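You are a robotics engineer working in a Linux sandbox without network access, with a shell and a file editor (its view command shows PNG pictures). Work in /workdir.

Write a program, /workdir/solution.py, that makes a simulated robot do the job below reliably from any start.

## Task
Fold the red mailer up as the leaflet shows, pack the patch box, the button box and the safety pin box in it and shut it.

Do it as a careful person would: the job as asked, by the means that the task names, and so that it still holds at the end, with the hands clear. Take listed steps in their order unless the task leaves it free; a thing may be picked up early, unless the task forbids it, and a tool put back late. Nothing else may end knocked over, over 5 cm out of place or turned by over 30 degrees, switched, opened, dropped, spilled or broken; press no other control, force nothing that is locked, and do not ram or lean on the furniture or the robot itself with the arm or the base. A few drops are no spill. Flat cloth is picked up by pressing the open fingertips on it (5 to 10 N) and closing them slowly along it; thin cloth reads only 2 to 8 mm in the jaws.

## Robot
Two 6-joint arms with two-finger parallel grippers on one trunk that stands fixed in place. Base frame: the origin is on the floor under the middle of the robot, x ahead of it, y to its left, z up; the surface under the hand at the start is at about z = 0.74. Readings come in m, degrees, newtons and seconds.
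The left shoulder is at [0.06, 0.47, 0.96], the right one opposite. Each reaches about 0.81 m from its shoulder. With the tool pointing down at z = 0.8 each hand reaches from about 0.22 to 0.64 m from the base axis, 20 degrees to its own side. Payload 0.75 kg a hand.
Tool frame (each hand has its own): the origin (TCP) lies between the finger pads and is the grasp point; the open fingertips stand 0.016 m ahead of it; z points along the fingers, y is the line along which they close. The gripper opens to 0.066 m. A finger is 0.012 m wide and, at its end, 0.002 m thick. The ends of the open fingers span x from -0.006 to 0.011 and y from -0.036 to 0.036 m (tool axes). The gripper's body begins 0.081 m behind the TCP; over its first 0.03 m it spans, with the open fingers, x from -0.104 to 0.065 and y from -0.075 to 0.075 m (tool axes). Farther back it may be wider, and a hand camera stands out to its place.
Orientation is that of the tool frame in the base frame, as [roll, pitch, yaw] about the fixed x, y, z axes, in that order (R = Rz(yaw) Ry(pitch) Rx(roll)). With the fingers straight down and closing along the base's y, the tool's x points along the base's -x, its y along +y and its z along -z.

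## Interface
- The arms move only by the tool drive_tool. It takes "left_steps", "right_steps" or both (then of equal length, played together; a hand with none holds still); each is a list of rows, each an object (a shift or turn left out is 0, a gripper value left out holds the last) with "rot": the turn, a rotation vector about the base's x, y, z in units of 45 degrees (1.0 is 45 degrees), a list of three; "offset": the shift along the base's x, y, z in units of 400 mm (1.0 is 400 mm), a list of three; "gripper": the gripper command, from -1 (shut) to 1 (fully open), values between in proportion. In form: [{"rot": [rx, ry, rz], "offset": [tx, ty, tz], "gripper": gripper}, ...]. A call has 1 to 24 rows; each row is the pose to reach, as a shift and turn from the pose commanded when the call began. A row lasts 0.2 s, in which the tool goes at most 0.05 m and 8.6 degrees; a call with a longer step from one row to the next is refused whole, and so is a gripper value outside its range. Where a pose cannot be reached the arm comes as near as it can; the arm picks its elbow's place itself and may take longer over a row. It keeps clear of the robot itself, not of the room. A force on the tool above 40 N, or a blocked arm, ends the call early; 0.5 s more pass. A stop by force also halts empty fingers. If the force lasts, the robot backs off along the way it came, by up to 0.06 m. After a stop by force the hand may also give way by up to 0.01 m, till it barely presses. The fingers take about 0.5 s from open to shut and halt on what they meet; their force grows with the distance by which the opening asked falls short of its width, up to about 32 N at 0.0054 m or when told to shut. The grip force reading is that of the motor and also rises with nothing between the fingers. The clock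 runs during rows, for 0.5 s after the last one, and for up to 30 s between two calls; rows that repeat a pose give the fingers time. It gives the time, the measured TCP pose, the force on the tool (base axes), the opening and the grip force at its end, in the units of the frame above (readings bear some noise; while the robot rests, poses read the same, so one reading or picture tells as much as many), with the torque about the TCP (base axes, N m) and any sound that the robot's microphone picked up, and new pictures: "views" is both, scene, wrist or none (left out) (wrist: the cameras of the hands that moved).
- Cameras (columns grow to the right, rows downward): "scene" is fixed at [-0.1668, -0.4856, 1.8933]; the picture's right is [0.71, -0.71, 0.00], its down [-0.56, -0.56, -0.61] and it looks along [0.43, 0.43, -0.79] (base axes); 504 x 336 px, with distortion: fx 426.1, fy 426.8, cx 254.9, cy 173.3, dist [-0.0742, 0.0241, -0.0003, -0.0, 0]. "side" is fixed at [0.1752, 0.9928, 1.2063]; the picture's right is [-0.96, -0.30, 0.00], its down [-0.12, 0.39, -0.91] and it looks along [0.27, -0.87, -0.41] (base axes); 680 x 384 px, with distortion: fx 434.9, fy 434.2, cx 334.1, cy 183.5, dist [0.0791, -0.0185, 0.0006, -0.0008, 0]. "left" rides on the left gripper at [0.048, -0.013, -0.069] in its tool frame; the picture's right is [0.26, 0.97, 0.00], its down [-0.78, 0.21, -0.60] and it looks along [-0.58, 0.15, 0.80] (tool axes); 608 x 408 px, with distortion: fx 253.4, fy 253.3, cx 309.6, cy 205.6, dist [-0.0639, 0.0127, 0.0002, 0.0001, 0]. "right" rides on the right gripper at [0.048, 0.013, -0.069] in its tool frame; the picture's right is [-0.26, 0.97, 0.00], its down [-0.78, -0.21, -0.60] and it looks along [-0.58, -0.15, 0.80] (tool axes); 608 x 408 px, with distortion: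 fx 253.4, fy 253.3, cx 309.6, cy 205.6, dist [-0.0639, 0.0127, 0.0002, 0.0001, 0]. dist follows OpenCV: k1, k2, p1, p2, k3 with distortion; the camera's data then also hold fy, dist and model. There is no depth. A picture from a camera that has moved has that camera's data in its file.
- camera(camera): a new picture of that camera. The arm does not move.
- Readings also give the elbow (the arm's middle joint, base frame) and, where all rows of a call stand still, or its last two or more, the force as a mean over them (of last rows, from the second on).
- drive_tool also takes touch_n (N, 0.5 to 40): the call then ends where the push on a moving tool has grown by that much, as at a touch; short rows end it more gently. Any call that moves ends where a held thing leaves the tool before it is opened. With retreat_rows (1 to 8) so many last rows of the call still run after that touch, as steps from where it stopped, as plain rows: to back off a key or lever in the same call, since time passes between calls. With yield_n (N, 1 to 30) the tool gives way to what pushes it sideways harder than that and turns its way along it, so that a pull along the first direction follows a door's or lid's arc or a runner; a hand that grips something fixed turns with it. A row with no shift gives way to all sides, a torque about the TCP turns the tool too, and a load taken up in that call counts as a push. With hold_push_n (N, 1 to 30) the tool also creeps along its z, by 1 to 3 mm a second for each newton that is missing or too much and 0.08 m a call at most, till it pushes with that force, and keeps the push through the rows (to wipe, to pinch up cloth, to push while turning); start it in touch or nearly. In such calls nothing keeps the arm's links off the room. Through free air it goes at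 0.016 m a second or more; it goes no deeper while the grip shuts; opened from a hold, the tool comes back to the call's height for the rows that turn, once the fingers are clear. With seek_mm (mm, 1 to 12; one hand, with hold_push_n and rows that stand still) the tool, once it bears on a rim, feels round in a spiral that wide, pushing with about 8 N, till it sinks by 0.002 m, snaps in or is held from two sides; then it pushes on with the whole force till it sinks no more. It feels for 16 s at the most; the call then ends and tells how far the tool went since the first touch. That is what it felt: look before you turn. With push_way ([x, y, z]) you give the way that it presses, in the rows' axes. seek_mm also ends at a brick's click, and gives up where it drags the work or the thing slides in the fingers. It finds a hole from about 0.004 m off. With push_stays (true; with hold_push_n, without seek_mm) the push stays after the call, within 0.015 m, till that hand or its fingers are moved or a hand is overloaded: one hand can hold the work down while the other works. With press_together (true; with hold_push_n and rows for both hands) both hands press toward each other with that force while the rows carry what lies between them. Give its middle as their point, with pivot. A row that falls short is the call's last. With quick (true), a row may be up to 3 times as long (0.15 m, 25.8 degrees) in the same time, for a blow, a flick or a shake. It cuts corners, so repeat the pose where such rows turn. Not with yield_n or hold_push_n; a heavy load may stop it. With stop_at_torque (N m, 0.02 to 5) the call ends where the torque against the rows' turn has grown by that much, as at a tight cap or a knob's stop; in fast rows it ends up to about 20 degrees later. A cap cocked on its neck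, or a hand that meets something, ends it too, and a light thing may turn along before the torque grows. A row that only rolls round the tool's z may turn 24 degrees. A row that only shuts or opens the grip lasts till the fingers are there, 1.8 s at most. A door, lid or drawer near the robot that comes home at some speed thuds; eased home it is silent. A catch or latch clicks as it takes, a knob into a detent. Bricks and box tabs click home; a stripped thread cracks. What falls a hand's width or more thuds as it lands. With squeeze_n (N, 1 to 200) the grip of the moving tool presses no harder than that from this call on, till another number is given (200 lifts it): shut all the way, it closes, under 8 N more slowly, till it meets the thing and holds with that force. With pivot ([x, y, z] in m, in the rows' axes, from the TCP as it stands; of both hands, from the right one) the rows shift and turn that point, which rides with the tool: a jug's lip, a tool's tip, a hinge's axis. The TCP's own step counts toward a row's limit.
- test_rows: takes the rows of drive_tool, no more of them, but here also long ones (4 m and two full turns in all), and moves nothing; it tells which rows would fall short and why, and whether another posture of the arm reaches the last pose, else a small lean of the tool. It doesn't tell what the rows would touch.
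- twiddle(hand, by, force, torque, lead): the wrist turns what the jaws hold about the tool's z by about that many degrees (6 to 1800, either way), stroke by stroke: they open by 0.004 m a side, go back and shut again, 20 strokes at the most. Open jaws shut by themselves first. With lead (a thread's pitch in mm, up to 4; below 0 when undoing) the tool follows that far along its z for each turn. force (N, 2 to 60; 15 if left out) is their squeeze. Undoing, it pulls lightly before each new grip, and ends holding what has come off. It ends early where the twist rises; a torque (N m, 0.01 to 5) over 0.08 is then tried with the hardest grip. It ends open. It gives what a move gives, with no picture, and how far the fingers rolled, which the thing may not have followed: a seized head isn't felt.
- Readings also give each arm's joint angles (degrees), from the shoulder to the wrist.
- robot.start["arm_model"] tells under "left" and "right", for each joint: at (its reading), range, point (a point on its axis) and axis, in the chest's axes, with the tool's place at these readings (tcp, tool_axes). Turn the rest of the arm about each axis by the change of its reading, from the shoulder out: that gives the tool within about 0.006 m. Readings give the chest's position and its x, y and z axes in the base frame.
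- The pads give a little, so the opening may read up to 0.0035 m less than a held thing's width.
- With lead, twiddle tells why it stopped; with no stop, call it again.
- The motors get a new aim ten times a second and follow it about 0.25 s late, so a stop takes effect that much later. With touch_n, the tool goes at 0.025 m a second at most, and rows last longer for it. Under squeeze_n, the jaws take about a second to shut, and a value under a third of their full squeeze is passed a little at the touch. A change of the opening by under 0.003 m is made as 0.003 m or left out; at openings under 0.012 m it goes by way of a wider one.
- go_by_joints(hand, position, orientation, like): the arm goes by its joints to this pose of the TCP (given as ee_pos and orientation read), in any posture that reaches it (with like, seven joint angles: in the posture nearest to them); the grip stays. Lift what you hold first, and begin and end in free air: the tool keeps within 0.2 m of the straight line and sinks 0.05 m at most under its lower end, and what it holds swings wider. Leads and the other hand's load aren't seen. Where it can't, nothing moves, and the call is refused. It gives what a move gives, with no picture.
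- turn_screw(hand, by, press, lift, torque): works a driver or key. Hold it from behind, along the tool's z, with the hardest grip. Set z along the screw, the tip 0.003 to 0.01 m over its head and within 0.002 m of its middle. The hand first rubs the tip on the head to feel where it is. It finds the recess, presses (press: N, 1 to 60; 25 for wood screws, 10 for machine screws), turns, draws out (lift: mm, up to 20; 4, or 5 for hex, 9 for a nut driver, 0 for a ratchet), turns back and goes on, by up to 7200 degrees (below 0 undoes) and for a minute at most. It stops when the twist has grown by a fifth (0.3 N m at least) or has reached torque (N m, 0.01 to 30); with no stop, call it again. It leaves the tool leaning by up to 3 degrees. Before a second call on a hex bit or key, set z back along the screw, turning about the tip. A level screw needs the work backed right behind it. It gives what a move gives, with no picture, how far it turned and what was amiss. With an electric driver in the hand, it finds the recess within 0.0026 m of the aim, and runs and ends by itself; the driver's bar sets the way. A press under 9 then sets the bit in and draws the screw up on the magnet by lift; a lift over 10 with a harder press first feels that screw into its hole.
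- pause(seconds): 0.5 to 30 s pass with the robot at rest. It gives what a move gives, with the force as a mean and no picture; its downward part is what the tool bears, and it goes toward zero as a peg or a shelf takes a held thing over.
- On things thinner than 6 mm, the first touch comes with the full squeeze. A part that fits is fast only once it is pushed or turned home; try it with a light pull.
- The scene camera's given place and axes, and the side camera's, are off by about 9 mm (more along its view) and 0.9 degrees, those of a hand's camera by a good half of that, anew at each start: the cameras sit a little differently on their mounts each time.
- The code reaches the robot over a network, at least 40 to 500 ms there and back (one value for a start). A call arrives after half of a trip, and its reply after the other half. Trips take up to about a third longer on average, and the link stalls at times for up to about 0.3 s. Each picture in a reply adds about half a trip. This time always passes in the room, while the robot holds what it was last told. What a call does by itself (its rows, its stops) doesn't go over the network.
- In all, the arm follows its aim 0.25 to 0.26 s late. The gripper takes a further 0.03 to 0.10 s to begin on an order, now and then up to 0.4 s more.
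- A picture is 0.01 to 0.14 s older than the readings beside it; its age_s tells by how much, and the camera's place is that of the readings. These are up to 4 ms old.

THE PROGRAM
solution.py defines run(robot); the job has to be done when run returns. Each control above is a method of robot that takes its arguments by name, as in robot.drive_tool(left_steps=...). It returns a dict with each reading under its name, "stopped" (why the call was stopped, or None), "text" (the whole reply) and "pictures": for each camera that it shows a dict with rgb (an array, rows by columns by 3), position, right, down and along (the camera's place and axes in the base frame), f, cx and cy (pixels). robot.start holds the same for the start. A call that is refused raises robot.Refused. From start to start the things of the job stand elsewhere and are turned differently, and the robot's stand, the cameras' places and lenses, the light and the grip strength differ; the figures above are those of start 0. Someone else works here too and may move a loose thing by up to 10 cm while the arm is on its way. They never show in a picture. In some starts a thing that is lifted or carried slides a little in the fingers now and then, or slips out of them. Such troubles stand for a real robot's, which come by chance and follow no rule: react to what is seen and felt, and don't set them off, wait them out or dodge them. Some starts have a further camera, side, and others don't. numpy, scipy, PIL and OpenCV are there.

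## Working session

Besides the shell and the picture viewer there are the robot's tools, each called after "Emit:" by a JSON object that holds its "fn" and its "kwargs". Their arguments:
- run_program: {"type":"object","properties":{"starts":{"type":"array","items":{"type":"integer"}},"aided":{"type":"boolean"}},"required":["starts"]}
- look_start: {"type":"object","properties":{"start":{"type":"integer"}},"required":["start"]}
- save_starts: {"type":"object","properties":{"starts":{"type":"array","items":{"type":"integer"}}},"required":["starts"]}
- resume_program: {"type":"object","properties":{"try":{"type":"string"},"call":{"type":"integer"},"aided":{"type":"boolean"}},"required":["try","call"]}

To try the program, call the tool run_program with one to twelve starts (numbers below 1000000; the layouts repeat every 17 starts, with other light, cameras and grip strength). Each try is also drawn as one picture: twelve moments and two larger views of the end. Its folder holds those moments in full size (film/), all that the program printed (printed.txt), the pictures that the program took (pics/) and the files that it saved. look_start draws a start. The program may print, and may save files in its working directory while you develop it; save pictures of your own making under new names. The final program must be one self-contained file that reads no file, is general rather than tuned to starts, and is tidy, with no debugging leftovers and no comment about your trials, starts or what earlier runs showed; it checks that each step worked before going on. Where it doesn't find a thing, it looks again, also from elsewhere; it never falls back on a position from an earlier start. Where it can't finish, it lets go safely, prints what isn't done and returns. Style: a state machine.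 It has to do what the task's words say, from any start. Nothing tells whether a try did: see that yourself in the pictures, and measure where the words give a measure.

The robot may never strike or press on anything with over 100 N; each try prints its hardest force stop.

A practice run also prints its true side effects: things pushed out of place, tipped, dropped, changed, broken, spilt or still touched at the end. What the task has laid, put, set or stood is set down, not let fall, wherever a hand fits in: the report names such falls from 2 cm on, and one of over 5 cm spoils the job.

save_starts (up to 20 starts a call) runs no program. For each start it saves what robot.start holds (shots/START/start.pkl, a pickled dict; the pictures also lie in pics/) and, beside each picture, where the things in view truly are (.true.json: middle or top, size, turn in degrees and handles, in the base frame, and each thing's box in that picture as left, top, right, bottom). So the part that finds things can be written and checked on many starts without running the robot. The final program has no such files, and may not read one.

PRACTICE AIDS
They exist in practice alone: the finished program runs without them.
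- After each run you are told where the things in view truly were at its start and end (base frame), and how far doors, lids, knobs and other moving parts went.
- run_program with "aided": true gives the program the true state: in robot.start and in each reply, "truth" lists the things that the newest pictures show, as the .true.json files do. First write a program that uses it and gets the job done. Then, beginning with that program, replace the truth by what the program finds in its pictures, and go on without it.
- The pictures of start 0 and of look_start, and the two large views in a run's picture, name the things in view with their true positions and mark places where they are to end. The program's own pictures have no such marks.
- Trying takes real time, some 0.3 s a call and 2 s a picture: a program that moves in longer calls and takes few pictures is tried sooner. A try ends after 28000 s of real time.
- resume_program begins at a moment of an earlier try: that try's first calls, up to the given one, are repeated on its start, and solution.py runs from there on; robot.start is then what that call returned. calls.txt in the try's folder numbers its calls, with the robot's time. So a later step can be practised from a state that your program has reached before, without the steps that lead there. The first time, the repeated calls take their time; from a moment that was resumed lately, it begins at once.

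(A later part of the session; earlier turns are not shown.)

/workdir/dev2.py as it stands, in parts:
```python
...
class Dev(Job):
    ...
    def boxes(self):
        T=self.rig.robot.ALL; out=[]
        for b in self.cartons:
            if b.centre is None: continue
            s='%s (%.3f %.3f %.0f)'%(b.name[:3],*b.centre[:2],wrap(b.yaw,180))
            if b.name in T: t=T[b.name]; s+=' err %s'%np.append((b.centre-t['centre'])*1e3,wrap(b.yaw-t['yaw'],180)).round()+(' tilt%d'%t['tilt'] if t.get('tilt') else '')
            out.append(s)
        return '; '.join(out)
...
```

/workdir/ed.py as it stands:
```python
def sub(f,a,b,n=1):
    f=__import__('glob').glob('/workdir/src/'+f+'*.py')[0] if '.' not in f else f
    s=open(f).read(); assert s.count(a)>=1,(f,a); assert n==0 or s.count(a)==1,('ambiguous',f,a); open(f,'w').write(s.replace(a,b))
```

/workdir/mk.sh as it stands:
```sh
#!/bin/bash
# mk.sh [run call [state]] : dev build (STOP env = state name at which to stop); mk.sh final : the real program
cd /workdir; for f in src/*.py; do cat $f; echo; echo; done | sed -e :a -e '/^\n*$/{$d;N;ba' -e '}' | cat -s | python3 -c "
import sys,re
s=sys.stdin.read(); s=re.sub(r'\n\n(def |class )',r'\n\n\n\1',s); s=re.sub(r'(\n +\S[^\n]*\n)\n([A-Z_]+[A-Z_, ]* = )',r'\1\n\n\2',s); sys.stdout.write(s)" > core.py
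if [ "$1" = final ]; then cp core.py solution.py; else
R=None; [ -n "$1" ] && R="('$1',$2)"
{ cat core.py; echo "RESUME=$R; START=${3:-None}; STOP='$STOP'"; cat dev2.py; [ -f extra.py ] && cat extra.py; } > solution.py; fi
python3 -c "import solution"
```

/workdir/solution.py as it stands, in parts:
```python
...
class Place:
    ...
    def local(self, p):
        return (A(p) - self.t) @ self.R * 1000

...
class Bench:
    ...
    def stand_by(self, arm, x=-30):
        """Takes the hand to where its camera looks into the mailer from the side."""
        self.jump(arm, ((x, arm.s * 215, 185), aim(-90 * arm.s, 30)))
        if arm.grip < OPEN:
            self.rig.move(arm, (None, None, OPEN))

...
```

```bash
cd /workdir; sed -n 1,3p runs/083_start94/calls.txt; awk 'NR>560' runs/083_start94/calls.txt | cut -c1-110 | awk 'NR<=150'; ls runs/083_start94/pics | tail -70 | tr '\n' ' '
```

```text
1 1.2 s go_by_joints
2 3.4 s go_by_joints
3 4.5 s pause
561 1057.3 s drive_tool
562 1058.2 s go_by_joints
563 1059.6 s drive_tool
564 1060.8 s pause
565 1060.8 s camera
566 1062.2 s drive_tool
567 1063.4 s drive_tool
568 1065.2 s drive_tool
569 1067.6 s drive_tool
570 1069.4 s drive_tool
571 1070.8 s drive_tool
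572 1073.1 s drive_tool
573 1075.1 s drive_tool
574 1077.1 s drive_tool
575 1078.3 s pause
576 1078.5 s camera
577 1079.8 s drive_tool
578 1081.7 s drive_tool
579 1082.9 s drive_tool
580 1084.8 s drive_tool
581 1086.4 s drive_tool
582 1088.8 s drive_tool
583 1090.1 s drive_tool
584 1091.2 s pause
585 1091.3 s camera
586 1091.5 s camera
587 1091.6 s camera
588 1094.0 s pause
589 1094.1 s camera
590 1096.2 s go_by_joints
591 1098.0 s drive_tool
592 1099.9 s drive_tool
593 1101.9 s drive_tool
594 1105.2 s drive_tool
595 1106.6 s drive_tool
596 1108.8 s drive_tool
597 1110.0 s drive_tool
598 1111.1 s pause
599 1111.3 s camera
600 1111.4 s camera
601 1111.6 s camera
602 1114.7 s pause
603 1114.8 s camera
604 1117.5 s drive_tool
605 1119.5 s go_by_joints
606 1121.4 s go_by_joints
607 1123.6 s drive_tool
608 1124.7 s go_by_joints
609 1126.1 s drive_tool
610 1127.2 s pause
611 1127.3 s camera
612 1129.2 s drive_tool
613 1130.4 s drive_tool
614 1131.7 s drive_tool
615 1132.9 s drive_tool
616 1134.8 s drive_tool
617 1137.2 s drive_tool
618 1139.3 s drive_tool
619 1141.2 s drive_tool
620 1143.3 s drive_tool
621 1146.7 s drive_tool
622 1147.6 s go_by_joints
623 1149.2 s go_by_joints
624 1151.1 s drive_tool
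625 1152.2 s pause
626 1152.3 s camera
627 1152.5 s camera
628 1152.6 s camera
629 1159.2 s drive_tool
630 1160.5 s pause
631 1160.6 s camera
632 1160.8 s camera
633 1160.9 s camera
634 1164.2 s pause
635 1164.3 s camera
636 1166.0 s drive_tool
637 1167.1 s pause
638 1167.2 s camera
639 1167.4 s camera
640 1167.6 s camera
641 1170.8 s pause
642 1171.0 s camera
643 1173.3 s go_by_joints
644 1175.6 s drive_tool
645 1176.6 s go_by_joints
646 1178.0 s drive_tool
647 1179.2 s pause
648 1179.3 s camera
649 1182.8 s go_by_joints
650 1183.6 s go_by_joints
651 1185.3 s go_by_joints
652 1186.4 s pause
653 1186.5 s camera
654 1186.7 s camera
655 1188.8 s go_by_joints
656 1190.7 s go_by_joints
657 1191.8 s pause
658 1191.9 s camera
659 1192.1 s camera
660 1194.3 s go_by_joints
661 1196.0 s go_by_joints
662 1197.1 s pause
663 1197.2 s camera
664 1197.4 s camera
665 1198.6 s go_by_joints
666 1200.0 s go_by_joints
667 1201.0 s pause
668 1201.2 s camera
669 1201.4 s camera
670 1201.5 s camera
671 1205.8 s go_by_joints
672 1207.3 s go_by_joints
673 1211.4 s drive_tool
674 1215.2 s drive_tool
675 1218.9 s drive_tool
676 1220.3 s go_by_joints
677 1221.8 s drive_tool
678 1222.9 s pause
679 1223.0 s camera
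680 1223.2 s camera
681 1233.1 s go_by_joints
682 1234.5 s drive_tool
683 1235.6 s pause
684 1235.7 s camera
685 1237.8 s drive_tool
686 1239.0 s drive_tool
687 1240.9 s drive_tool
688 1243.5 s drive_tool
689 1245.2 s drive_tool
690 1246.8 s drive_tool
691 1247.9 s pause
692 1248.1 s camera
693 1249.4 s drive_tool
694 1250.6 s drive_tool
695 1251.9 s drive_tool
696 1253.1 s drive_tool
697 1254.3 s drive_tool
698 1256.2 s drive_tool
699 1257.8 s drive_tool
700 1259.7 s drive_tool
701 1260.9 s pause
702 1261.0 s camera
703 1264.1 s go_by_joints
704 1265.9 s go_by_joints
705 1270.0 s drive_tool
706 1273.8 s drive_tool
707 1277.5 s drive_tool
708 1279.0 s go_by_joints
709 1280.4 s drive_tool
710 1281.6 s pause
752_scene.json 752_scene.png 753_left.json 753_left.png 758_scene.json 758_scene.png 759_left.json 759_left.png 760_right.json 760_right.png 763_scene.json 763_scene.png 764_right.json 764_right.png 765_left.json 765_left.png 767_right.json 767_right.png 773_right.json 773_right.png 786_right.json 786_right.png 797_scene.json 797_scene.png 798_right.json 798_right.png 799_left.json 799_left.png 801_right.json 801_right.png 804_scene.json 804_scene.png 805_right.json 805_right.png 806_left.json 806_left.png 808_right.json 808_right.png 828_scene.json 828_scene.png 829_right.json 829_right.png 831_scene.json 831_scene.png 832_right.json 832_right.png 840_scene.json 840_scene.png 841_right.json 841_right.png 853_scene.json 853_scene.png 854_left.json 854_left.png 862_scene.json 862_scene.png 863_left.json 863_left.png 868_scene.json 868_scene.png 869_left.json 869_left.png 870_right.json 870_right.png 887_scene.json 887_scene.png 888_left.json 888_left.png 889_right.json 889_right.png 
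```

View /workdir/runs/083_start94/film.png

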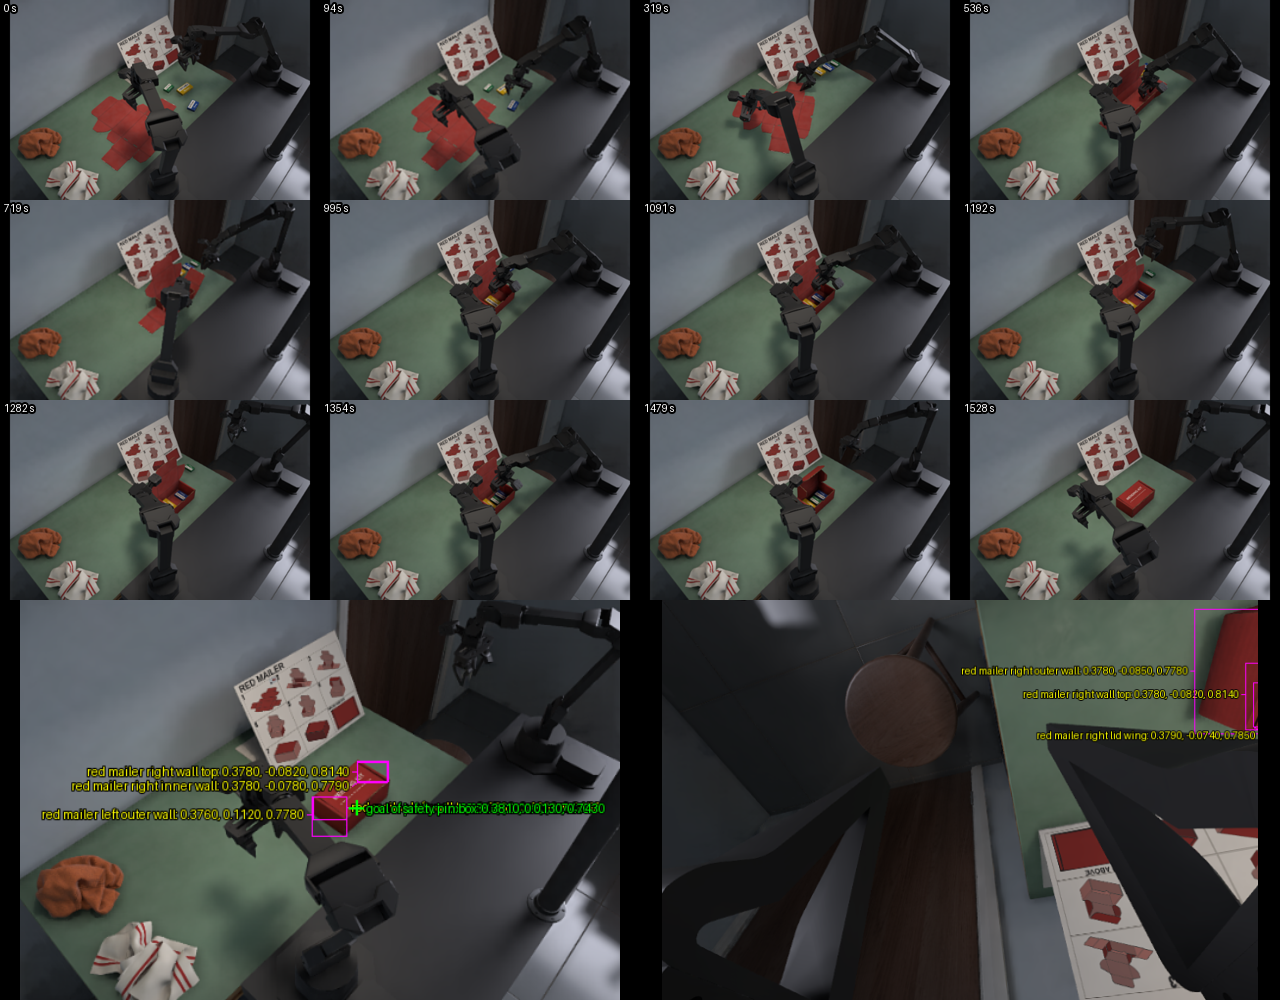

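```bash
cd /workdir && ls runs/083_start94/pics/*.png | xargs -n1 basename | awk -F_ '$1>=630 && $1<=760' | tr '\n' ' '; echo; cat pm.py; awk 'NR>710 && NR<745' runs/083_start94/calls.txt | tr '\n' ';'; cat src/d_bench.py
```

```text
630_right.png 640_scene.png 641_right.png 642_left.png 644_right.png 652_right.png 667_scene.png 668_left.png 669_right.png 672_scene.png 673_right.png 674_left.png 676_right.png 679_scene.png 680_right.png 681_left.png 683_right.png 689_right.png 694_right.png 695_scene.png 699_right.png 700_scene.png 704_right.png 705_scene.png 709_scene.png 710_left.png 711_right.png 720_scene.png 721_left.png 725_right.png 733_right.png 743_right.png 752_scene.png 753_left.png 758_scene.png 759_left.png 760_right.png 
"pm.py run_start cols width name... : montage of pictures"
import sys,cv2,numpy as np
d='runs/'+sys.argv[1].replace('.','_start')+'/pics/'; C=int(sys.argv[2]); W=int(sys.argv[3]); ims=[]
for n in sys.argv[4:]:
    im=cv2.resize((255*(cv2.imread(d+n+'.png')/255)**.7).astype('uint8'),(W,W*2//3),interpolation=cv2.INTER_AREA); cv2.putText(im,n,(3,14),0,.5,(0,255,255),1); ims.append(im)
ims+=[ims[0]*0]*(-len(ims)%C)
cv2.imwrite('v/a.png',np.vstack([np.hstack(ims[i:i+C]) for i in range(0,len(ims),C)]))
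711 1281.7 s camera;712 1281.8 s camera;713 1286.6 s drive_tool;714 1287.5 s go_by_joints;715 1289.5 s go_by_joints;716 1290.7 s pause;717 1290.8 s camera;718 1291.0 s camera;719 1291.2 s camera;720 1297.8 s drive_tool;721 1298.9 s pause;722 1299.0 s camera;723 1299.2 s camera;724 1299.4 s camera;725 1302.5 s pause;726 1302.7 s camera;727 1305.0 s go_by_joints;728 1307.3 s drive_tool;729 1308.2 s go_by_joints;730 1309.6 s drive_tool;731 1310.8 s pause;732 1310.9 s camera;733 1312.9 s drive_tool;734 1314.2 s drive_tool;735 1315.4 s drive_tool;736 1316.6 s drive_tool;737 1319.2 s drive_tool;738 1321.9 s drive_tool;739 1323.5 s drive_tool;740 1325.0 s drive_tool;741 1327.2 s drive_tool;742 1329.2 s drive_tool;743 1331.5 s drive_tool;744 1332.6 s pause;MIDDLE, BESIDE = Place(0.38, 0.01, 0), Place(0.38, 0.16, 0)
TRAY = dict(front=88, back=88, lid=-13, lfe=90, lbe=90, rfe=90, rbe=90, lo=90, lt=90, li=90, ro=90, rt=90, ri=90)
UPRIGHT = 87.3
FOLLOWED = 'front', 'back', 'lid', 'lfe', 'lbe', 'rfe', 'rbe'
FRONT_VIEW = (-130, 100, 200), aim(0, 2, 90)
SIGHTS = ((0, 10, 0, 0.3), (-35, 20, -40, 0.24), (35, 20, 40, 0.24), (0, 35, 0, 0.2), (-60, 5, 30, 0.3),
          (60, 5, -30, 0.3), (-20, 25, 70, 0.22), (20, 25, -70, 0.22))


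def carried(panel, angles, point, R, *rest):
    """A pose that is given on the flat blank, taken along with this panel."""
    return (on(panel, point, angles), panel_frames(angles)[panel][0] @ R, *rest)


def lower_at(point, R, grip):
    """The pose that puts the lower of the two fingertips at this point."""
    return point + R[:, 1] * np.sign(R[2, 1]) * grip / 2, R, grip


def behind(mm, point, R, *rest):
    """The same pose, drawn back along the fingers."""
    return (point - R[:, 2] * mm, R, *rest)


def pressing(point, R, grip, force):
    """The two poses in which a hand meets something from above and then bears down on it."""
    return [(point, R, grip), (point, R, grip, -EZ * force)]


def wall_shapes(side):
    """How the three creases of a side wall may lie after a roll: shut, sprung back more or less, or as before."""
    shapes = (90, 80, 100), (50, 52, 52), (46, 46, 61), (50, 20, 45), (48, 3, 3)
    return {side + k: angles for k, angles in zip('oti', zip(*shapes))}


def on_flat_wall(s, angles):
    """A hold on an inner side wall of the flat blank. A hold is the way to its place and the moves made there."""
    R = aim(30, 40)
    return [((-10, s * 205, z), R, 66) for z in (70, 15)], pressing((-10, s * 205, 6.2), R, 66, 20)


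def on_base(s, angles):
    """A hold on the base, astride a pair of ears."""
    R = aim(0, 0, 180)
    way = [((x, s * y, z), R, 66) for x, y, z in ((-60, 150, 160), (-15, 85, 130), (-15, 85, 12))]
    return way, pressing((-15, s * 85, 3), R, 66, 18)


def on_front_wall(s, angles):
    """A hold that pinches the front wall from above and sets it upright."""
    found, upright = (carried('front', dict(front=a), (-113, s * 60, 1.5), aim(0, 90, -90 * s))
                      for a in (angles['front'], UPRIGHT - 1))
    way = [((-80, s * 150, 160), found[1], 36), behind(60, *found, 36), (*found, 36)]
    return way, [(*found, 0)] * 3 + pressing(*upright, 0, 5)


def on_back_ear(s, angles):
    """A hold on the base, in which the fingers have first pinched the back ear and so drawn the back wall upright."""
    R, spot = aim(0, 12, 180), A([10, s * 95, 5])
    found = spot + EZ * 48 * max(0, cosd(angles['back']) - cosd(UPRIGHT))
    way = [((-60, s * 150, 160), R, 40), ((-12, s * 95, 115), R, 40), (found + [-2, 0, 10], R, 40), (found, R, 40)]
    return way, [(found, R, 0)] * 3 + pressing(spot, R, 0, 15)


def round_wall(s, angles):
    """A hold that pinches a finished side wall from above."""
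    R = aim(0, 0, 180)
    way = [((x, s * y, z), R, 40) for x, y, z in ((-60, 150, 160), (-25, 95, 130), (-25, 95, 50))]
    return way, [((-25, s * 95, 50), R, 0)] * 2 + pressing((-25, s * 95, 50), R, 0, 12)


def round_front(s, angles):
    """A hold that pinches the front wall of the finished tray from above, clear of the lid and its flaps."""
    R = rot(EY, 90) @ aim(0, 90, -90 * s)
    way = [((x, s * y, z), R, 30) for x, y, z in ((-85, 150, 150), (-66, 35, 110), (-59, 35, 85), (-59, 35, 54))]
    return way, [((-59, s * 35, 54), R, 0)] * 2 + pressing((-59, s * 35, 54), R, 0, 14)


def on_wall(s, angles):
    """A hold on top of a finished side wall, from outside."""
    R = aim(-90 * s, 62)
    return [((-10, s * y, z), R, 66) for y, z in ((144, 105), (94, 88))], pressing((-10, s * 94, 80.3), R, 66, 12)


class Bench:
    """What is known of the table and the things on it, with the moves and looks that all steps share."""

    def __init__(self, robot):
        self.rig = Rig(robot)
        self.left, self.right = self.rig.arms
        self.scene = SceneCamera(robot.start)
        self.place, self.home, self.places = None, None, []
        self.angles = dict.fromkeys(Mailer.names[1:], 0.0)
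        self.free = np.zeros(GRID.shape[:2], bool)
        self.holds, self.misses = {}, 0

    def vary(self, *values):
        """Another of these values each time that the present step has failed."""
        return values[self.misses % len(values)]

    def go(self, arm, *path, **options):
        self.rig.move(arm, *(self.place.pose(*pose) for pose in path), **options)

    def jump(self, arm, pose, flip=False):
        p, R, *_ = self.place.pose(*pose)
        self.rig.jump(arm, (p, R), flipped(arm.inverse(p - R @ TIP_IN_TOOL, R)) if flip else None)

    def other(self, arm):
        return self.rig.other(arm)

    def rest(self, arm):
        """Takes the hand up and out of the way."""
        self.rig.jump(arm, (A([0.3, arm.s * 0.4, 1.0]), aim(0, 0)))

    def stand_by(self, arm, x=-30):
        """Takes the hand to where its camera looks into the mailer from the side."""
        self.jump(arm, ((x, arm.s * 215, 185), aim(-90 * arm.s, 30)))
        if arm.grip < OPEN:
            self.rig.move(arm, (None, None, OPEN))

    def hold(self, arm, grasp):
        """Has this hand hold the mailer in the given way, and takes the other hand off it."""
        if self.holds.get(arm.side, (None,))[0] is not grasp:
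            self.let_go(arm)
            way, contact = ([self.place.pose(*pose) for pose in part] for part in grasp(arm.s, self.angles))
            self.rig.jump(arm, way[0])
            self.rig.move(arm, *way)
            self.rig.settle(arm)
            self.holds[arm.side] = grasp, [contact[-1][:3], *[(*contact[-1][:2], way[-1][2])] * 2, *way[::-1]]
            self.rig.move(arm, *contact, step=0.005)
        self.let_go(self.other(arm))

    def let_go(self, arm):
        if arm.side in self.holds:
            self.rig.move(arm, *self.holds.pop(arm.side)[1])
            self.stand_by(arm) if self.place.near(MIDDLE, 0.08, 20) else self.rest(arm)

    def hands_off(self):
        for arm in self.rig.arms:
            self.let_go(arm)

    def back_off(self, arm):
        """Frees a hand from whatever it was doing: it opens and goes back and up, as far as it can reach."""
        self.holds.pop(arm.side, None)
        p, R = arm.tip()
        grip, back = min(arm.width + 0.014, OPEN), p - R[:, 2] * 0.09
        points = *np.linspace(p, back, 9), *np.linspace(back, back + EZ * max(0, 0.9 - back[2]), 4)[1:]
        path = [(point, R, grip) for point in itertools.takewhile(
            lambda point: arm.solve(point, R, arm.aim) is not None, points)]
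        if path:
            self.rig.move(arm, *path, squeeze_n=200)

    def gaze(self, arm, target, swing, tilt, roll, height):
        """A pose within reach from which the hand's camera sees the target, or the table short of it."""
        toward = unit((target - arm.shoulder) * [1, 1, 0])
        R = aim(math.degrees(math.atan2(toward[1], toward[0])) + swing, tilt, roll)
        ray = R @ [-0.22, 0, 0.975]
        p = target + ray * height / ray[2] - R @ [0.044, 0, -0.085]
        for short in np.arange(0, 0.4, 0.02):
            pose = p - toward * short, R
            if 0.25 < pose[0][0] < 0.54 and arm.reaches([pose]):
                return pose
        return None

    def spot_blank(self):
        """Searches the table for the flat blank, first with the fixed camera and then with the hands'."""
        for eyes in ([self.scene], [self.scene, *self.rig.arms]):
            views = self.rig.look(*eyes)
            self.place = find_blank(views)
            if self.place and fit_blank(views[0], self.place):
                return views[0]
        return None

    def take_sights(self, counts):
        """Looks at the flat blank from many sides, which calibrates arms and cameras and maps the free table."""
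        for arm in self.rig.arms:
            self.rest(arm)
        first = self.spot_blank()
        if first is None:
            return False
        eyes, index, looks = (self.scene, *self.rig.arms), len(self.places), [(self.scene, None, first)]
        for arm, count in zip(self.rig.arms, counts):
            for way in SIGHTS[:count]:
                pose = self.gaze(arm, self.place.at(20, arm.s * 50, 0), *way)
                if pose:
                    self.rig.jump(arm, pose)
                    view, = self.rig.look(arm)
                    looks.append((arm, arm.q, view))
                    arm.find_fingers(view)
            self.rest(arm)
        looks.append((self.scene, None, *self.rig.look(self.scene)))
        places = self.places + [self.place]
        for _ in range(2):
            for eye in eyes:
                eye.sights = [s for s in eye.sights if s[1] < index]
            for eye, q, view in looks:
                view.t, view.R = eye.camera(q)
                sight(eye, q, view, places[index], index)
            places, miss = calibrate(eyes, places)
        for arm in self.rig.arms:
            arm.goal = arm.tip(arm.aim)
        if miss > 2 or len(self.left.sights) < 4:
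            return False
        self.place, self.places = places[index], places
        for eye, q, view in looks:
            view.t, view.R = eye.camera(q)
            self.free |= bare_table(view)
        self.free |= under_mailer(self.place.local(CELLS) / 1000, margin=0.008)
        return True

    def survey(self, *arms, **guesses):
        """Measures the mailer's place and creases; guesses: sets of angles to try for creases that were moved."""
        loose = {k: 1.0 if abs(a) < 4 else 3.0 for k, a in self.angles.items()} | dict.fromkeys(guesses, 10.0)
        starts = [dict(zip(guesses, values)) for values in zip(*guesses.values())] or [{}]
        views = self.rig.look(self.scene, *arms)

        def likeliest(place, angles):
            fits = [fit_mailer(views, place, angles | start, loose) for start in starts]
            return max(fits, key=lambda fit: fit['score'] + 12 * (fit is fits[0]))

        first = likeliest(self.place, self.angles)
        best = amend(views, first, loose)
        if not best['sure']:
            fits = [fit_mailer(views, cover_card(views, self.place, self.angles | start), self.angles | start, loose,
                               0.02) for start in starts]
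            best = amend(views, max(fits + [best], key=lambda fit: fit['score']), loose)
        if best is not first:
            again = likeliest(best['place'], best['angles'])
            best = again if again['score'] > best['score'] - 12 else best
        if not best['sure']:
            raise Unseen('the mailer cannot be made out')
        self.place = best['place']
        for crease, angle in best['angles'].items():
            if crease in (*FOLLOWED, *guesses) or abs(angle - self.angles[crease]) > 8:
                self.angles[crease] = angle
        return best

    def review(self, creases):
        """After a failure, measures the mailer afresh, taking nothing for granted about these creases."""
        self.hands_off()
        if self.place.near(MIDDLE, 0.08, 20):
            arms = self.rig.arms
            for arm in arms:
                self.stand_by(arm)
        else:
            arms = [self.left]
            self.rest(self.right)
            self.jump(self.left, FRONT_VIEW)
        for guess in [wall_shapes(crease[0]) if crease in ('lt', 'rt') else
                      {crease: (self.angles[crease], *range(0, 110, 18))} for crease in creases] or [{}]:
            self.survey(*arms, **guess)

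    def pinches(self, arm, low, high):
        """Whether the opening of the hand lies between these millimetres."""
        return low < arm.width * 1000 < high
```

```bash
cd /workdir && python3 pm.py 083.94 4 330 652_right 667_scene 669_right 676_right 689_right 694_right 699_right 704_right 711_right 725_right 733_right 743_right 752_scene 760_right 767_right 773_right
```

```text
(no output)
```

View /workdir/v/a.png

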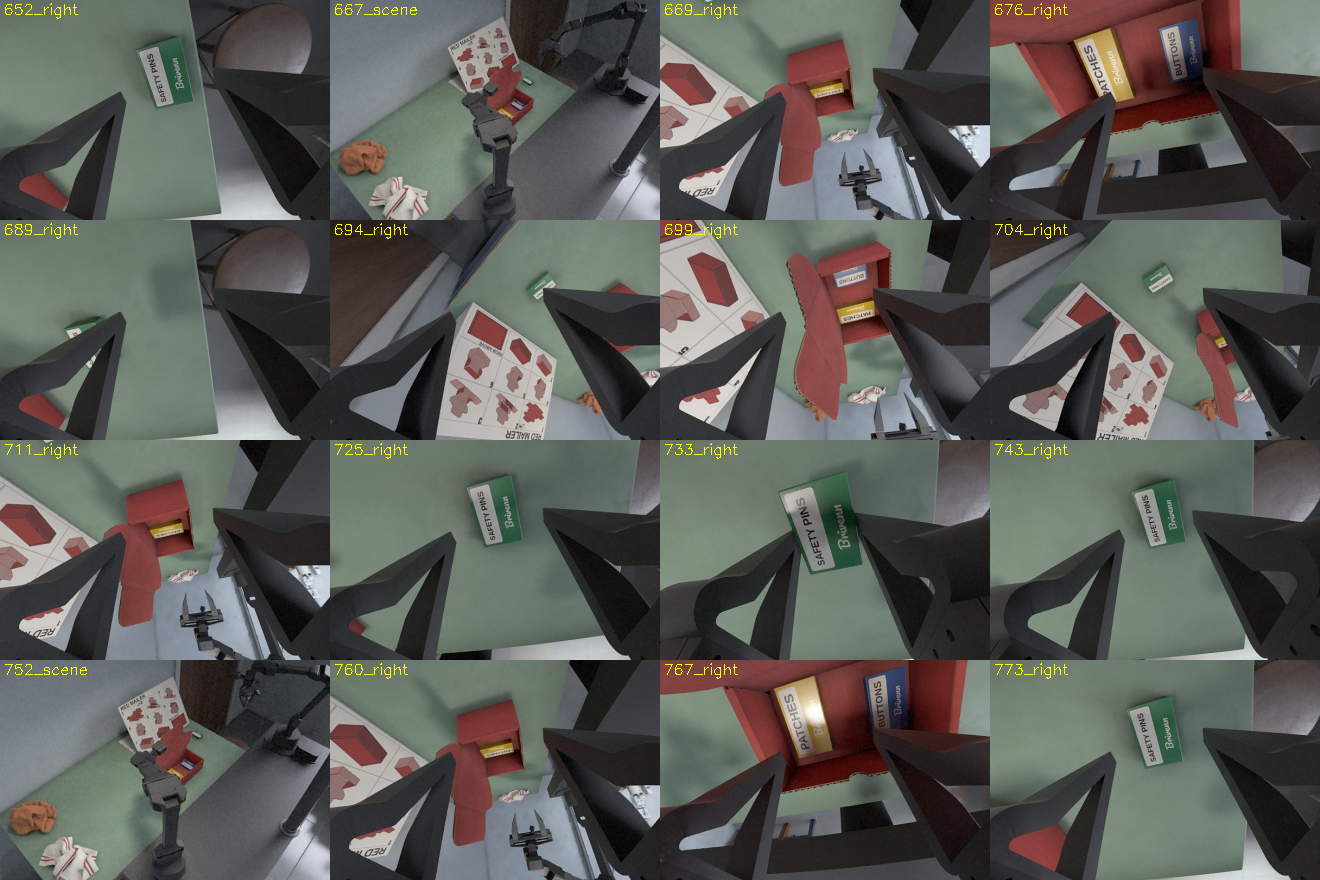

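```bash
cd /workdir && grep -n "def shift_tray" -A32 src/e_folds.py; grep -n "#\|print(\|open(\|import " solution.py | head -40; sed -n 1,22p solution.py; cat mc.py | head -80
```

```text
173:    def shift_tray(self, goal):
174-        """Takes the mailer by its front wall to this place."""
175-        arm, R, self.home = self.left, aim(0, 0, 90), goal
176-        self.hands_off()
177-        self.rest(self.right)
178-
179-        def at(z, grip=0):
180-            return (-61, 35, z), R, grip
181-
182-        self.jump(arm, FRONT_VIEW)
183-        self.go(arm, at(110, 36), at(55, 36), at(55), at(55), at(59))
184-        if self.pinches(arm, 1, 6):
185-            turned = Place(goal.x, 0.9 * self.place.y + 0.1 * goal.y, 0.15 * self.place.yaw)
186-            way = self.place.toward(turned, 0.5), turned, turned.toward(goal, 0.5, 1), goal
187-            self.rig.move(arm, *(place.pose(*at(59)) for place in way), step=0.012, turn=3)
188-            self.place = goal
189-        self.go(arm, at(55), at(55, 30), at(130, 30), ((-80, 200, 150), R, 30))
190-        self.stand_by(arm)
191-        self.survey(arm)
192-        return self.place.near(goal, 0.015, 5)
193-
194-    def fold_ear(self, arm, wall):
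195-        """Sweeps an ear in with the shut fingers and on beyond square, till it stays in; its wall tips out a bit."""
196-        s, k, ear = arm.s, 1 if wall == 'back' else -1, arm.side[0] + wall[0] + 'e'
197-        self.hold(self.other(arm), on_base)
198-        stand = min(self.angles[wall], 88)
199-
200-        def at(a):
201-            azimuth = np.interp(a, (0, 90, 155), (-92, -88, -80) if k > 0 else (-87, -88, -96))
202-            point = on(ear, (k * 73, s * (95 + np.interp(a, (30, 100), (47, 36))), -3), {ear: a, wall: stand})
203-            early = np.interp(a, (25, 55, 85), (1, 0.3, 0))
204-            return point + EZ * 5 * early, aim(s * azimuth, 56 - 6 * early, s * 32 * early * (k > 0))
205-
6:import collections
7:import copy
8:import itertools
9:import math
10:import re
12:import cv2
13:import numpy as np
14:from scipy.optimize import least_squares
15:from scipy.spatial.transform import Rotation
566:    def footprint(self, margin=(0, 0)):
1892:            spare = cells(room, spot.footprint()).min()
1906:        choices = [[(spot, spot.footprint(GAP)) for spot in self.spots(box)] for box in waiting]
1997:        P = box.footprint(margin)
2012:            P = np.vstack([spot.footprint() for spot in track(move)]) * [1, 1, 0] + EZ * (TABLE + CARD / 2)
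2077:        P = self.place.local(box.footprint())[:, :2]
2243:            print(f'Stopped while trying to {state.name}: {stop}')
2268:            print(f'Gave up: {trouble}. Not done: {", ".join(names[index:])}.')
2278:                print(f'Stopped while taking the hands away: {stop}')
"""Folds a roll-end mailer, packs three small boxes into it and shuts it.

Lengths are in metres and angles in degrees, except in the mailer's own frame, which is in
millimetres: X from the front wall toward the lid, Y to the left, Z up from the table.
"""
import collections
import copy
import itertools
import math
import re

import cv2
import numpy as np
from scipy.optimize import least_squares
from scipy.spatial.transform import Rotation

A = np.array
EX, EY, EZ = np.eye(3)
TABLE = 0.74
TABLE_TINT = A([0.82, 1, 0.83])
CARD = 0.003
CELL = 0.004
"mc.py phase n : Monte Carlo of moved boxes on the kinematic mock (phase = park | pack)"
import sys,pickle,glob,io,contextlib,multiprocessing as mp,time,lab,mock,core
from core import *
cv2.setNumThreads(1); core.GIVE[:]=0
class M(mock.Mock):
    def check(s,trace,tag):
        j=s.j
        for i,a in enumerate(j.rig.arms):
            if np.ptp([t[0][i] for t in trace],axis=0).max()<.5: continue
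            for qs,ws in trace[::2]:
                p,R=a.tip(qs[i]); P=p+hand_points(ws[i])@R.T
                if p[2]>1.05: continue
                if not j.quiet and j.angles['back']>20:
                    g=gap_to_mailer(P,j.place,j.angles)
                    if g<-.001: j.hits['mailer:'+tag+':'+j.now]+=1
                for b in j.cartons:
                    if b is not j.cur and not b.on_card and (b.covers(P)&(P[:,2]<TABLE+.014)).any(): j.hits['box:'+tag+':'+j.now]+=1
                if P[:,2].min()<TABLE-.002 and not j.quiet and j.now!='slide': j.hits['table:'+tag+':'+j.now]+=1
class Dry(Job):
    quiet=False; cur=None; now=''
    def survey(self,*a,**g): pass
    def pinches(self,*a): return True
    def look_inside(self,*b): return True
    def wrap_(name):
        def f(self,*a,**k):
            old=self.now; self.now=name; self.count[name]+=1; q=self.quiet; self.quiet=q or name=='shift_tray'
            try: return getattr(Job,name)(self,*a,**k)
            finally: self.now=old; self.quiet=q
        return f
    slide,hover,pick,set_down,shift_tray,look_for=map(wrap_,'slide hover pick set_down shift_tray look_for'.split())
    def attempt(self,st):
        if st.name==self.until: raise KeyboardInterrupt
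        if 'stow' in st.name: return True
        if 'box' in st.name: self.cur=st.arguments[0]
        return super().attempt(st)
Rig.look=lambda s,*e:[None]*len(e); core.bare_table=lambda v:False; Carton.find=lambda s,*a:True
EV={}
def fit(s,v,c,y,held=False):
    if s.name in EV and not held: s.centre,s.yaw=EV.pop(s.name)
    return not held
Carton.fit=fit
def load(d):
    for f in sorted(glob.glob(d+'/ck_*.pkl'))[:5]:
        i,o=pickle.load(open(f,'rb'))
        if i==2: break
    else: return None
    G=dict(vars(core),Dev=Dry); J=lab.thaw(o,G); J.parked={}; J.home=None; J.misses=0; J.rig.locking=None
    for b in J.cartons: b.on_card=False
    m=M(0,J.rig); m.j=J; J.rig.robot=lab.Proxy(m); J.hits=collections.Counter(); J.count=collections.Counter(); return J
def moved(J,b,rng):
    for _ in range(200):
        n=b.moved(b.centre+rz(rng.uniform(0,360))@EX*rng.uniform(.05,.1),b.yaw+rng.uniform(-15,15)); P=n.footprint((.006,.006))
        if cells(J.free,P).all() and J.has_room(n,(.008,.008)) and gap_to_mailer(P*[1,1,0]+EZ*.7415,J.place,J.angles)>0: return n.centre,n.yaw
def one(a):
    d,phase,seed=a; rng=np.random.default_rng(seed); J=load(d)
    if J is None: return None
    names=[s.name for s in J.states()]; out=io.StringIO(); EV.clear(); k=rng.integers(3); t=time.time()
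    def go(a,b):
        J.until=b
        try:
            with contextlib.redirect_stdout(out): J.work(names.index(a))
            return False
        except KeyboardInterrupt: return True
    order=['button box','patch box','safety pin box'] if phase=='park' else [b.name for b in J.cartons]
    box=[b for b in J.cartons if b.name==order[k]][0]
    if phase=='park':
        st='set the %s aside'%box.name; ok=go(names[2],st); ev=EV[box.name]=moved(J,box,rng); ok=ok and go(st,'slide the blank')
    else:
        ok=go(names[2],'slide the blank'); J.place=Place(MIDDLE.x-.005+rng.normal()*.005,MIDDLE.y+rng.normal()*.004,rng.normal()*1.5); J.home=MIDDLE; J.angles.update(TRAY)
        J.quiet=True; J.rest(J.right); J.stand_by(J.left); J.stand_by(J.right); J.quiet=False; J.hits.clear(); J.count.clear()
        ok=ok and go('reach the patch box','reach the '+box.name); ev=EV[box.name]=moved(J,box,rng); ok=ok and go('reach the '+box.name,'tidy the row of boxes')
    return d[5:],seed,ok,box.name,ev and '%.3f %.3f %.0f'%(*ev[0][:2],ev[1]),{k:v for k,v in J.count.items() if k in('slide','shift_tray','look_for')},dict(J.hits),out.getvalue()[:300],round(time.time()-t)
if __name__=='__main__':
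    D=sorted(glob.glob('runs/069_*')+glob.glob('runs/070_*')+glob.glob('runs/082_*')+glob.glob('runs/063_*')); n=int(sys.argv[2]); s0=int(sys.argv[3]) if sys.argv[3:] else 0
    R=[]
    with mp.Pool(2) as P:
        for r in P.imap(one,[(D[i%len(D)],sys.argv[1],i) for i in range(s0,s0+n)]):
            if r is None: continue
            R.append(r)
            if not r[2] or r[6] or r[7]: print(*r,flush=True)
```

```bash
cd /workdir && python3 - <<'E'
from ed import sub
sub('f_','''        y = np.clip(self.place.local(boxes[0].centre)[1] / 2, -25, 20)
''','''        y = np.clip(self.place.local(boxes[0].centre)[1] / 2, -25, 20)
        if np.linalg.norm(self.right.goal[0] - self.place.t) > 0.35:
            self.stand_by(self.right)
''')
E
./mk.sh final && awk 'length>120' solution.py; diff solution.py old/final_083.py; grep -n "class Place" -A22 solution.py; cp solution.py old/final_084.py
```

```text
2083,2084d2082
<         if np.linalg.norm(self.right.goal[0] - self.place.t) > 0.35:
<             self.stand_by(self.right)
149:class Place:
150-    """Where the mailer's base lies on the table."""
151-
152-    def __init__(self, x, y, yaw):
153-        self.x, self.y, self.yaw = x, y, yaw
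154-        self.R, self.t = rz(yaw), A([x, y, TABLE])
155-
156-    def at(self, *mm):
157-        return self.t + self.R @ np.ravel(mm) / 1000
158-
159-    def pose(self, point, R, grip=0, push=(0, 0, 0)):
160-        """Takes (point, axes, opening in mm, push in N) from the mailer's frame to the robot's."""
161-        return self.at(point), self.R @ R, grip / 1000, self.R @ A(push, float)
162-
163-    def local(self, p):
164-        return (A(p) - self.t) @ self.R * 1000
165-
166-    def toward(self, other, share, turn=None):
167-        return Place(*(self.t + (other.t - self.t) * share)[:2],
168-                     self.yaw + wrap(other.yaw - self.yaw) * (share if turn is None else turn))
169-
170-    def near(self, other, metres, degrees):
171-        return np.linalg.norm(self.t - other.t) < metres and abs(wrap(self.yaw - other.yaw)) < degrees
```

Emit:
{"fn": "run_program", "kwargs": {"starts": [105,106,107,108,109,110,111,112,113,114,122,137]}}

```text
start 105: the program ran to its end; ended at 1541 s after 746 calls; force stops 0; side effects: none; picture: runs/084_start105/film.png
truly, at the start (base frame, m): red mailer middle [0.415, 0.36, 0.741], turned -83.0 degrees; patch box middle [0.443, -0.029, 0.748], turned -79.0 degrees; red mailer inside top [0.419, 0.36, 0.743], turned -83.0 degrees; button box middle [0.324, -0.013, 0.748], turned -103.0 degrees; safety pin box middle [0.529, -0.011, 0.748], turned -102.0 degrees; red mailer right inner wall middle [0.441, 0.147, 0.741], turned to 0.0 degrees (shut 90.0, open 0.0); red mailer right front ear middle [0.336, 0.228, 0.741], turned to -0.0 degrees (shut 90.0, open 0.0); red mailer right wall top middle [0.436, 0.186, 0.741], turned to 0.0 degrees (shut 90.0, open 0.0); red mailer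 right outer wall middle [0.431, 0.226, 0.741], turned to -0.0 degrees (shut 90.0, open 0.0); red mailer front wall middle [0.321, 0.348, 0.741], turned to 0.0 degrees (shut 90.0, open 0.0); red mailer left outer wall middle [0.399, 0.494, 0.741], turned to -0.0 degrees (shut 90.0, open 0.0); red mailer back wall middle [0.51, 0.371, 0.741], turned to -0.0 degrees (shut 90.0, open 0.0); red mailer left front ear middle [0.307, 0.469, 0.741], turned to -0.0 degrees (shut 90.0, open 0.0); red mailer left back ear middle [0.494, 0.491, 0.741], turned to 0.0 degrees (shut 90.0, open 0.0); red mailer left wall top middle [0.394, 0.533, 0.741], turned to 0.0 degrees (shut 90.0, open 0.0); red mailer left inner wall middle [0.389, 0.572, 0.741], turned to 0.0 degrees (shut 90.0, open 0.0)
truly, at the end (base frame, m): red mailer middle [0.381, 0.007, 0.741], turned -90.0 degrees; patch box middle [0.385, 0.058, 0.751], turned -1.0 degrees; red mailer inside top [0.385, 0.007, 0.743], turned -90.0 degrees; button box middle [0.384, -0.05, 0.751], turned 0.0 degrees; safety pin box middle [0.384, 0.003, 0.751], turned 0.0 degrees; red mailer left wall top middle [0.381, 0.103, 0.815], turned to 90.2 degrees (shut 90.0, open 0.0); red mailer right wall top middle [0.381, -0.088, 0.815], turned to 89.4 degrees (shut 90.0, open 0.0); red mailer left front ear middle [0.348, 0.103, 0.777], turned to 89.5 degrees (shut 90.0, open 0.0); red mailer left outer wall middle [0.381, 0.106, 0.778], turned to 89.6 degrees (shut 90.0, open 0.0); red mailer left inner wall middle [0.381, 0.099, 0.779], turned to 89.3 degrees (shut 90.0, open 0.0); red mailer left lid wing middle [0.383, 0.094, 0.785], turned to 91.9 degrees (shut 90.0, open 0.0); red mailer right front ear middle [0.348, -0.088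, 0.777], turned to 89.5 degrees (shut 90.0, open 0.0); red mailer right outer wall middle [0.381, -0.091, 0.778], turned to 89.6 degrees (shut 90.0, open 0.0); red mailer left back ear middle [0.413, 0.103, 0.776], turned to 89.5 degrees (shut 90.0, open 0.0); red mailer right inner wall middle [0.381, -0.084, 0.779], turned to 90.1 degrees (shut 90.0, open 0.0); red mailer right lid wing middle [0.382, -0.079, 0.785], turned to 91.0 degrees (shut 90.0, open 0.0)
truly, parts that move: red mailer right inner wall turns from 90 (shut) to 0 (open) degrees: 0 at the start, 0 to 110.4 on the way, 90.1 at the end; red mailer right front ear turns from 90 (shut) to 0 (open) degrees: -0 at the start, -31.3 to 151.5 on the way, 89.5 at the end; red mailer right wall top turns from 90 (shut) to 0 (open) degrees: 0 at the start, -0.1 to 99.1 on the way, 89.4 at the end; red mailer right outer wall turns from 90 (shut) to 0 (open) degrees: -0 at the start, -1 to 90.3 on the way, 89.6 at the end; red mailer front wall turns from 90 (shut) to 0 (open) degrees: 0 at the start, 0 to 149.3 on the way, 89.4 at the end; red mailer left outer wall turns from 90 (shut) to 0 (open) degrees: -0 at the start, -0.5 to 90.2 on the way, 89.6 at the end; red mailer back wall turns from 90 (shut) to 0 (open) degrees: -0 at the start, -0 to 90.8 on the way, 90.8 at the end; red mailer left front ear turns from 90 (shut) to 0 (open) degrees: -0 at the start, -31.3 to 150.5 on the way, 89.5 at the end

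start 106: the program ran to its end; ended at 1505 s after 730 calls; force stops 0; side effects: none; picture: runs/084_start106/film.png
truly, at the start (base frame, m): red mailer middle [0.417, 0.328, 0.741], turned -88.0 degrees; patch box middle [0.432, 0.001, 0.748], turned -98.0 degrees; red mailer inside top [0.421, 0.328, 0.743], turned -88.0 degrees; button box middle [0.331, 0.015, 0.748], turned -93.0 degrees; safety pin box middle [0.525, 0.01, 0.748], turned -97.0 degrees; red mailer right inner wall middle [0.424, 0.114, 0.741], turned to 0.0 degrees (shut 90.0, open 0.0); red mailer right front ear middle [0.327, 0.203, 0.741], turned to -0.0 degrees (shut 90.0, open 0.0); red mailer right wall top middle [0.423, 0.153, 0.741], turned to 0.0 degrees (shut 90.0, open 0.0); red mailer right outer wall middle [0.422, 0.193, 0.741], turned to -0.0 degrees (shut 90.0, open 0.0); red mailer front wall middle [0.322, 0.324, 0.741], turned to 0.0 degrees (shut 90.0, open 0.0); red mailer left front ear middle [0.319, 0.446, 0.741], turned to -0.0 degrees (shut 90.0, open 0.0); red mailer left outer wall middle [0.412, 0.462, 0.741], turned to -0.0 degrees (shut 90.0, open 0.0); red mailer right back ear middle [0.515, 0.209, 0.741], turned to 0.0 degrees (shut 90.0, open 0.0); red mailer left wall top middle [0.411, 0.502, 0.741], turned to 0.0 degrees (shut 90.0, open 0.0); red mailer left inner wall middle [0.409, 0.541, 0.741], turned to 0.0 degrees (shut 90.0, open 0.0); red mailer left back ear middle [0.507, 0.452, 0.741], turned to 0.0 degrees (shut 90.0, open 0.0)
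truly, at the end (base frame, m): red mailer middle [0.374, 0.004, 0.741], turned -90.0 degrees; patch box middle [0.379, 0.055, 0.751], turned -1.0 degrees; red mailer inside top [0.378, 0.004, 0.743], turned -90.0 degrees; button box middle [0.377, -0.054, 0.751], turned 1.0 degrees; safety pin box middle [0.377, -0.001, 0.751], turned 179.0 degrees; red mailer left wall top middle [0.375, 0.099, 0.815], turned to 89.9 degrees (shut 90.0, open 0.0); red mailer right wall top middle [0.374, -0.091, 0.815], turned to 89.5 degrees (shut 90.0, open 0.0); red mailer left front ear middle [0.342, 0.099, 0.777], turned to 89.5 degrees (shut 90.0, open 0.0); red mailer left outer wall middle [0.375, 0.103, 0.778], turned to 89.6 degrees (shut 90.0, open 0.0); red mailer left inner wall middle [0.375, 0.095, 0.779], turned to 89.6 degrees (shut 90.0, open 0.0); red mailer left lid wing middle [0.377, 0.09, 0.785], turned to 91.4 degrees (shut 90.0, open 0.0); red mailer left back ear middle [0.407, 0.099, 0.776], turned to 89.5 degrees (shut 90.0, open 0.0); red mailer right front ear middle [0.341, -0.091, 0.777], turned to 89.5 degrees (shut 90.0, open 0.0); red mailer right outer wall middle [0.374, -0.095, 0.778], turned to 89.6 degrees (shut 90.0, open 0.0); red mailer right inner wall middle [0.374, -0.087, 0.779], turned to 89.9 degrees (shut 90.0, open 0.0); red mailer right lid wing middle [0.376, -0.082, 0.785], turned to 91.8 degrees (shut 90.0, open 0.0)
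truly, parts that move: red mailer right inner wall turns from 90 (shut) to 0 (open) degrees: 0 at the start, 0 to 109.6 on the way, 89.9 at the end; red mailer right front ear turns from 90 (shut) to 0 (open) degrees: -0 at the start, -35.2 to 151.4 on the way, 89.5 at the end; red mailer right wall top turns from 90 (shut) to 0 (open) degrees: 0 at the start, -0.3 to 97.3 on the way, 89.5 at the end; red mailer right outer wall turns from 90 (shut) to 0 (open) degrees: -0 at the start, -1.5 to 90.2 on the way, 89.6 at the end; red mailer front wall turns from 90 (shut) to 0 (open) degrees: 0 at the start, 0 to 150.2 on the way, 89.4 at the end; red mailer left front ear turns from 90 (shut) to 0 (open) degrees: -0 at the start, -35.2 to 151 on the way, 89.5 at the end; red mailer left outer wall turns from 90 (shut) to 0 (open) degrees: -0 at the start, -1 to 90 on the way, 89.6 at the end; red mailer right back ear turns from 90 (shut) to 0 (open) degrees: 0 at the start, -25 to 154.7 on the way, 89.5 at the end

start 107: the program ran to its end; ended at 1386 s after 748 calls; force stops 0; side effects: none; picture: runs/084_start107/film.png
truly, at the start (base frame, m): red mailer middle [0.37, 0.303, 0.741], turned -89.0 degrees; patch box middle [0.396, -0.042, 0.748], turned -95.0 degrees; red mailer inside top [0.374, 0.303, 0.743], turned -89.0 degrees; button box middle [0.279, -0.043, 0.748], turned -105.0 degrees; safety pin box middle [0.475, -0.032, 0.748], turned -94.0 degrees; red mailer right inner wall middle [0.372, 0.089, 0.741], turned to 0.0 degrees (shut 90.0, open 0.0); red mailer right wall top middle [0.371, 0.129, 0.741], turned to 0.0 degrees (shut 90.0, open 0.0); red mailer back wall middle [0.465, 0.304, 0.741], turned to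 -0.0 degrees (shut 90.0, open 0.0); red mailer left back ear middle [0.462, 0.426, 0.741], turned to 0.0 degrees (shut 90.0, open 0.0); red mailer left outer wall middle [0.368, 0.438, 0.741], turned to -0.0 degrees (shut 90.0, open 0.0); red mailer right front ear middle [0.277, 0.181, 0.741], turned to -0.0 degrees (shut 90.0, open 0.0); red mailer right outer wall middle [0.371, 0.168, 0.741], turned to -0.0 degrees (shut 90.0, open 0.0); red mailer left wall top middle [0.368, 0.478, 0.741], turned to 0.0 degrees (shut 90.0, open 0.0); red mailer front wall middle [0.274, 0.302, 0.741], turned to 0.0 degrees (shut 90.0, open 0.0); red mailer lid middle [0.559, 0.305, 0.741], turned to -0.0 degrees (shut 90.0, open 0.0); red mailer left front ear middle [0.274, 0.424, 0.741], turned to -0.0 degrees (shut 90.0, open 0.0)
truly, at the end (base frame, m): red mailer middle [0.379, 0.015, 0.741], turned -91.0 degrees; patch box middle [0.386, 0.066, 0.751], turned -1.0 degrees; red mailer inside top [0.383, 0.015, 0.743], turned -91.0 degrees; button box middle [0.38, -0.043, 0.751], turned 0.0 degrees; safety pin box middle [0.382, 0.01, 0.751], turned 180.0 degrees; red mailer left wall top middle [0.38, 0.11, 0.814], turned to 90.4 degrees (shut 90.0, open 0.0); red mailer left front ear middle [0.347, 0.11, 0.777], turned to 89.5 degrees (shut 90.0, open 0.0); red mailer left outer wall middle [0.38, 0.113, 0.778], turned to 89.6 degrees (shut 90.0, open 0.0); red mailer right wall top middle [0.378, -0.081, 0.815], turned to 89.6 degrees (shut 90.0, open 0.0); red mailer left lid wing middle [0.381, 0.102, 0.785], turned to 90.1 degrees (shut 90.0, open 0.0); red mailer left inner wall middle [0.38, 0.106, 0.778], turned to 89.0 degrees (shut 90.0, open 0.0); red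 mailer left back ear middle [0.412, 0.109, 0.776], turned to 89.5 degrees (shut 90.0, open 0.0); red mailer right front ear middle [0.345, -0.08, 0.777], turned to 89.5 degrees (shut 90.0, open 0.0); red mailer right outer wall middle [0.378, -0.084, 0.778], turned to 89.6 degrees (shut 90.0, open 0.0); red mailer right inner wall middle [0.378, -0.077, 0.779], turned to 89.8 degrees (shut 90.0, open 0.0); tea towel middle [0.402, 0.701, 0.76], its own corners [[0.445, 0.688, 0.741], [0.481, 0.808, 0.742], [0.404, 0.788, 0.742], [0.287, 0.644, 0.741]], 24% lying open
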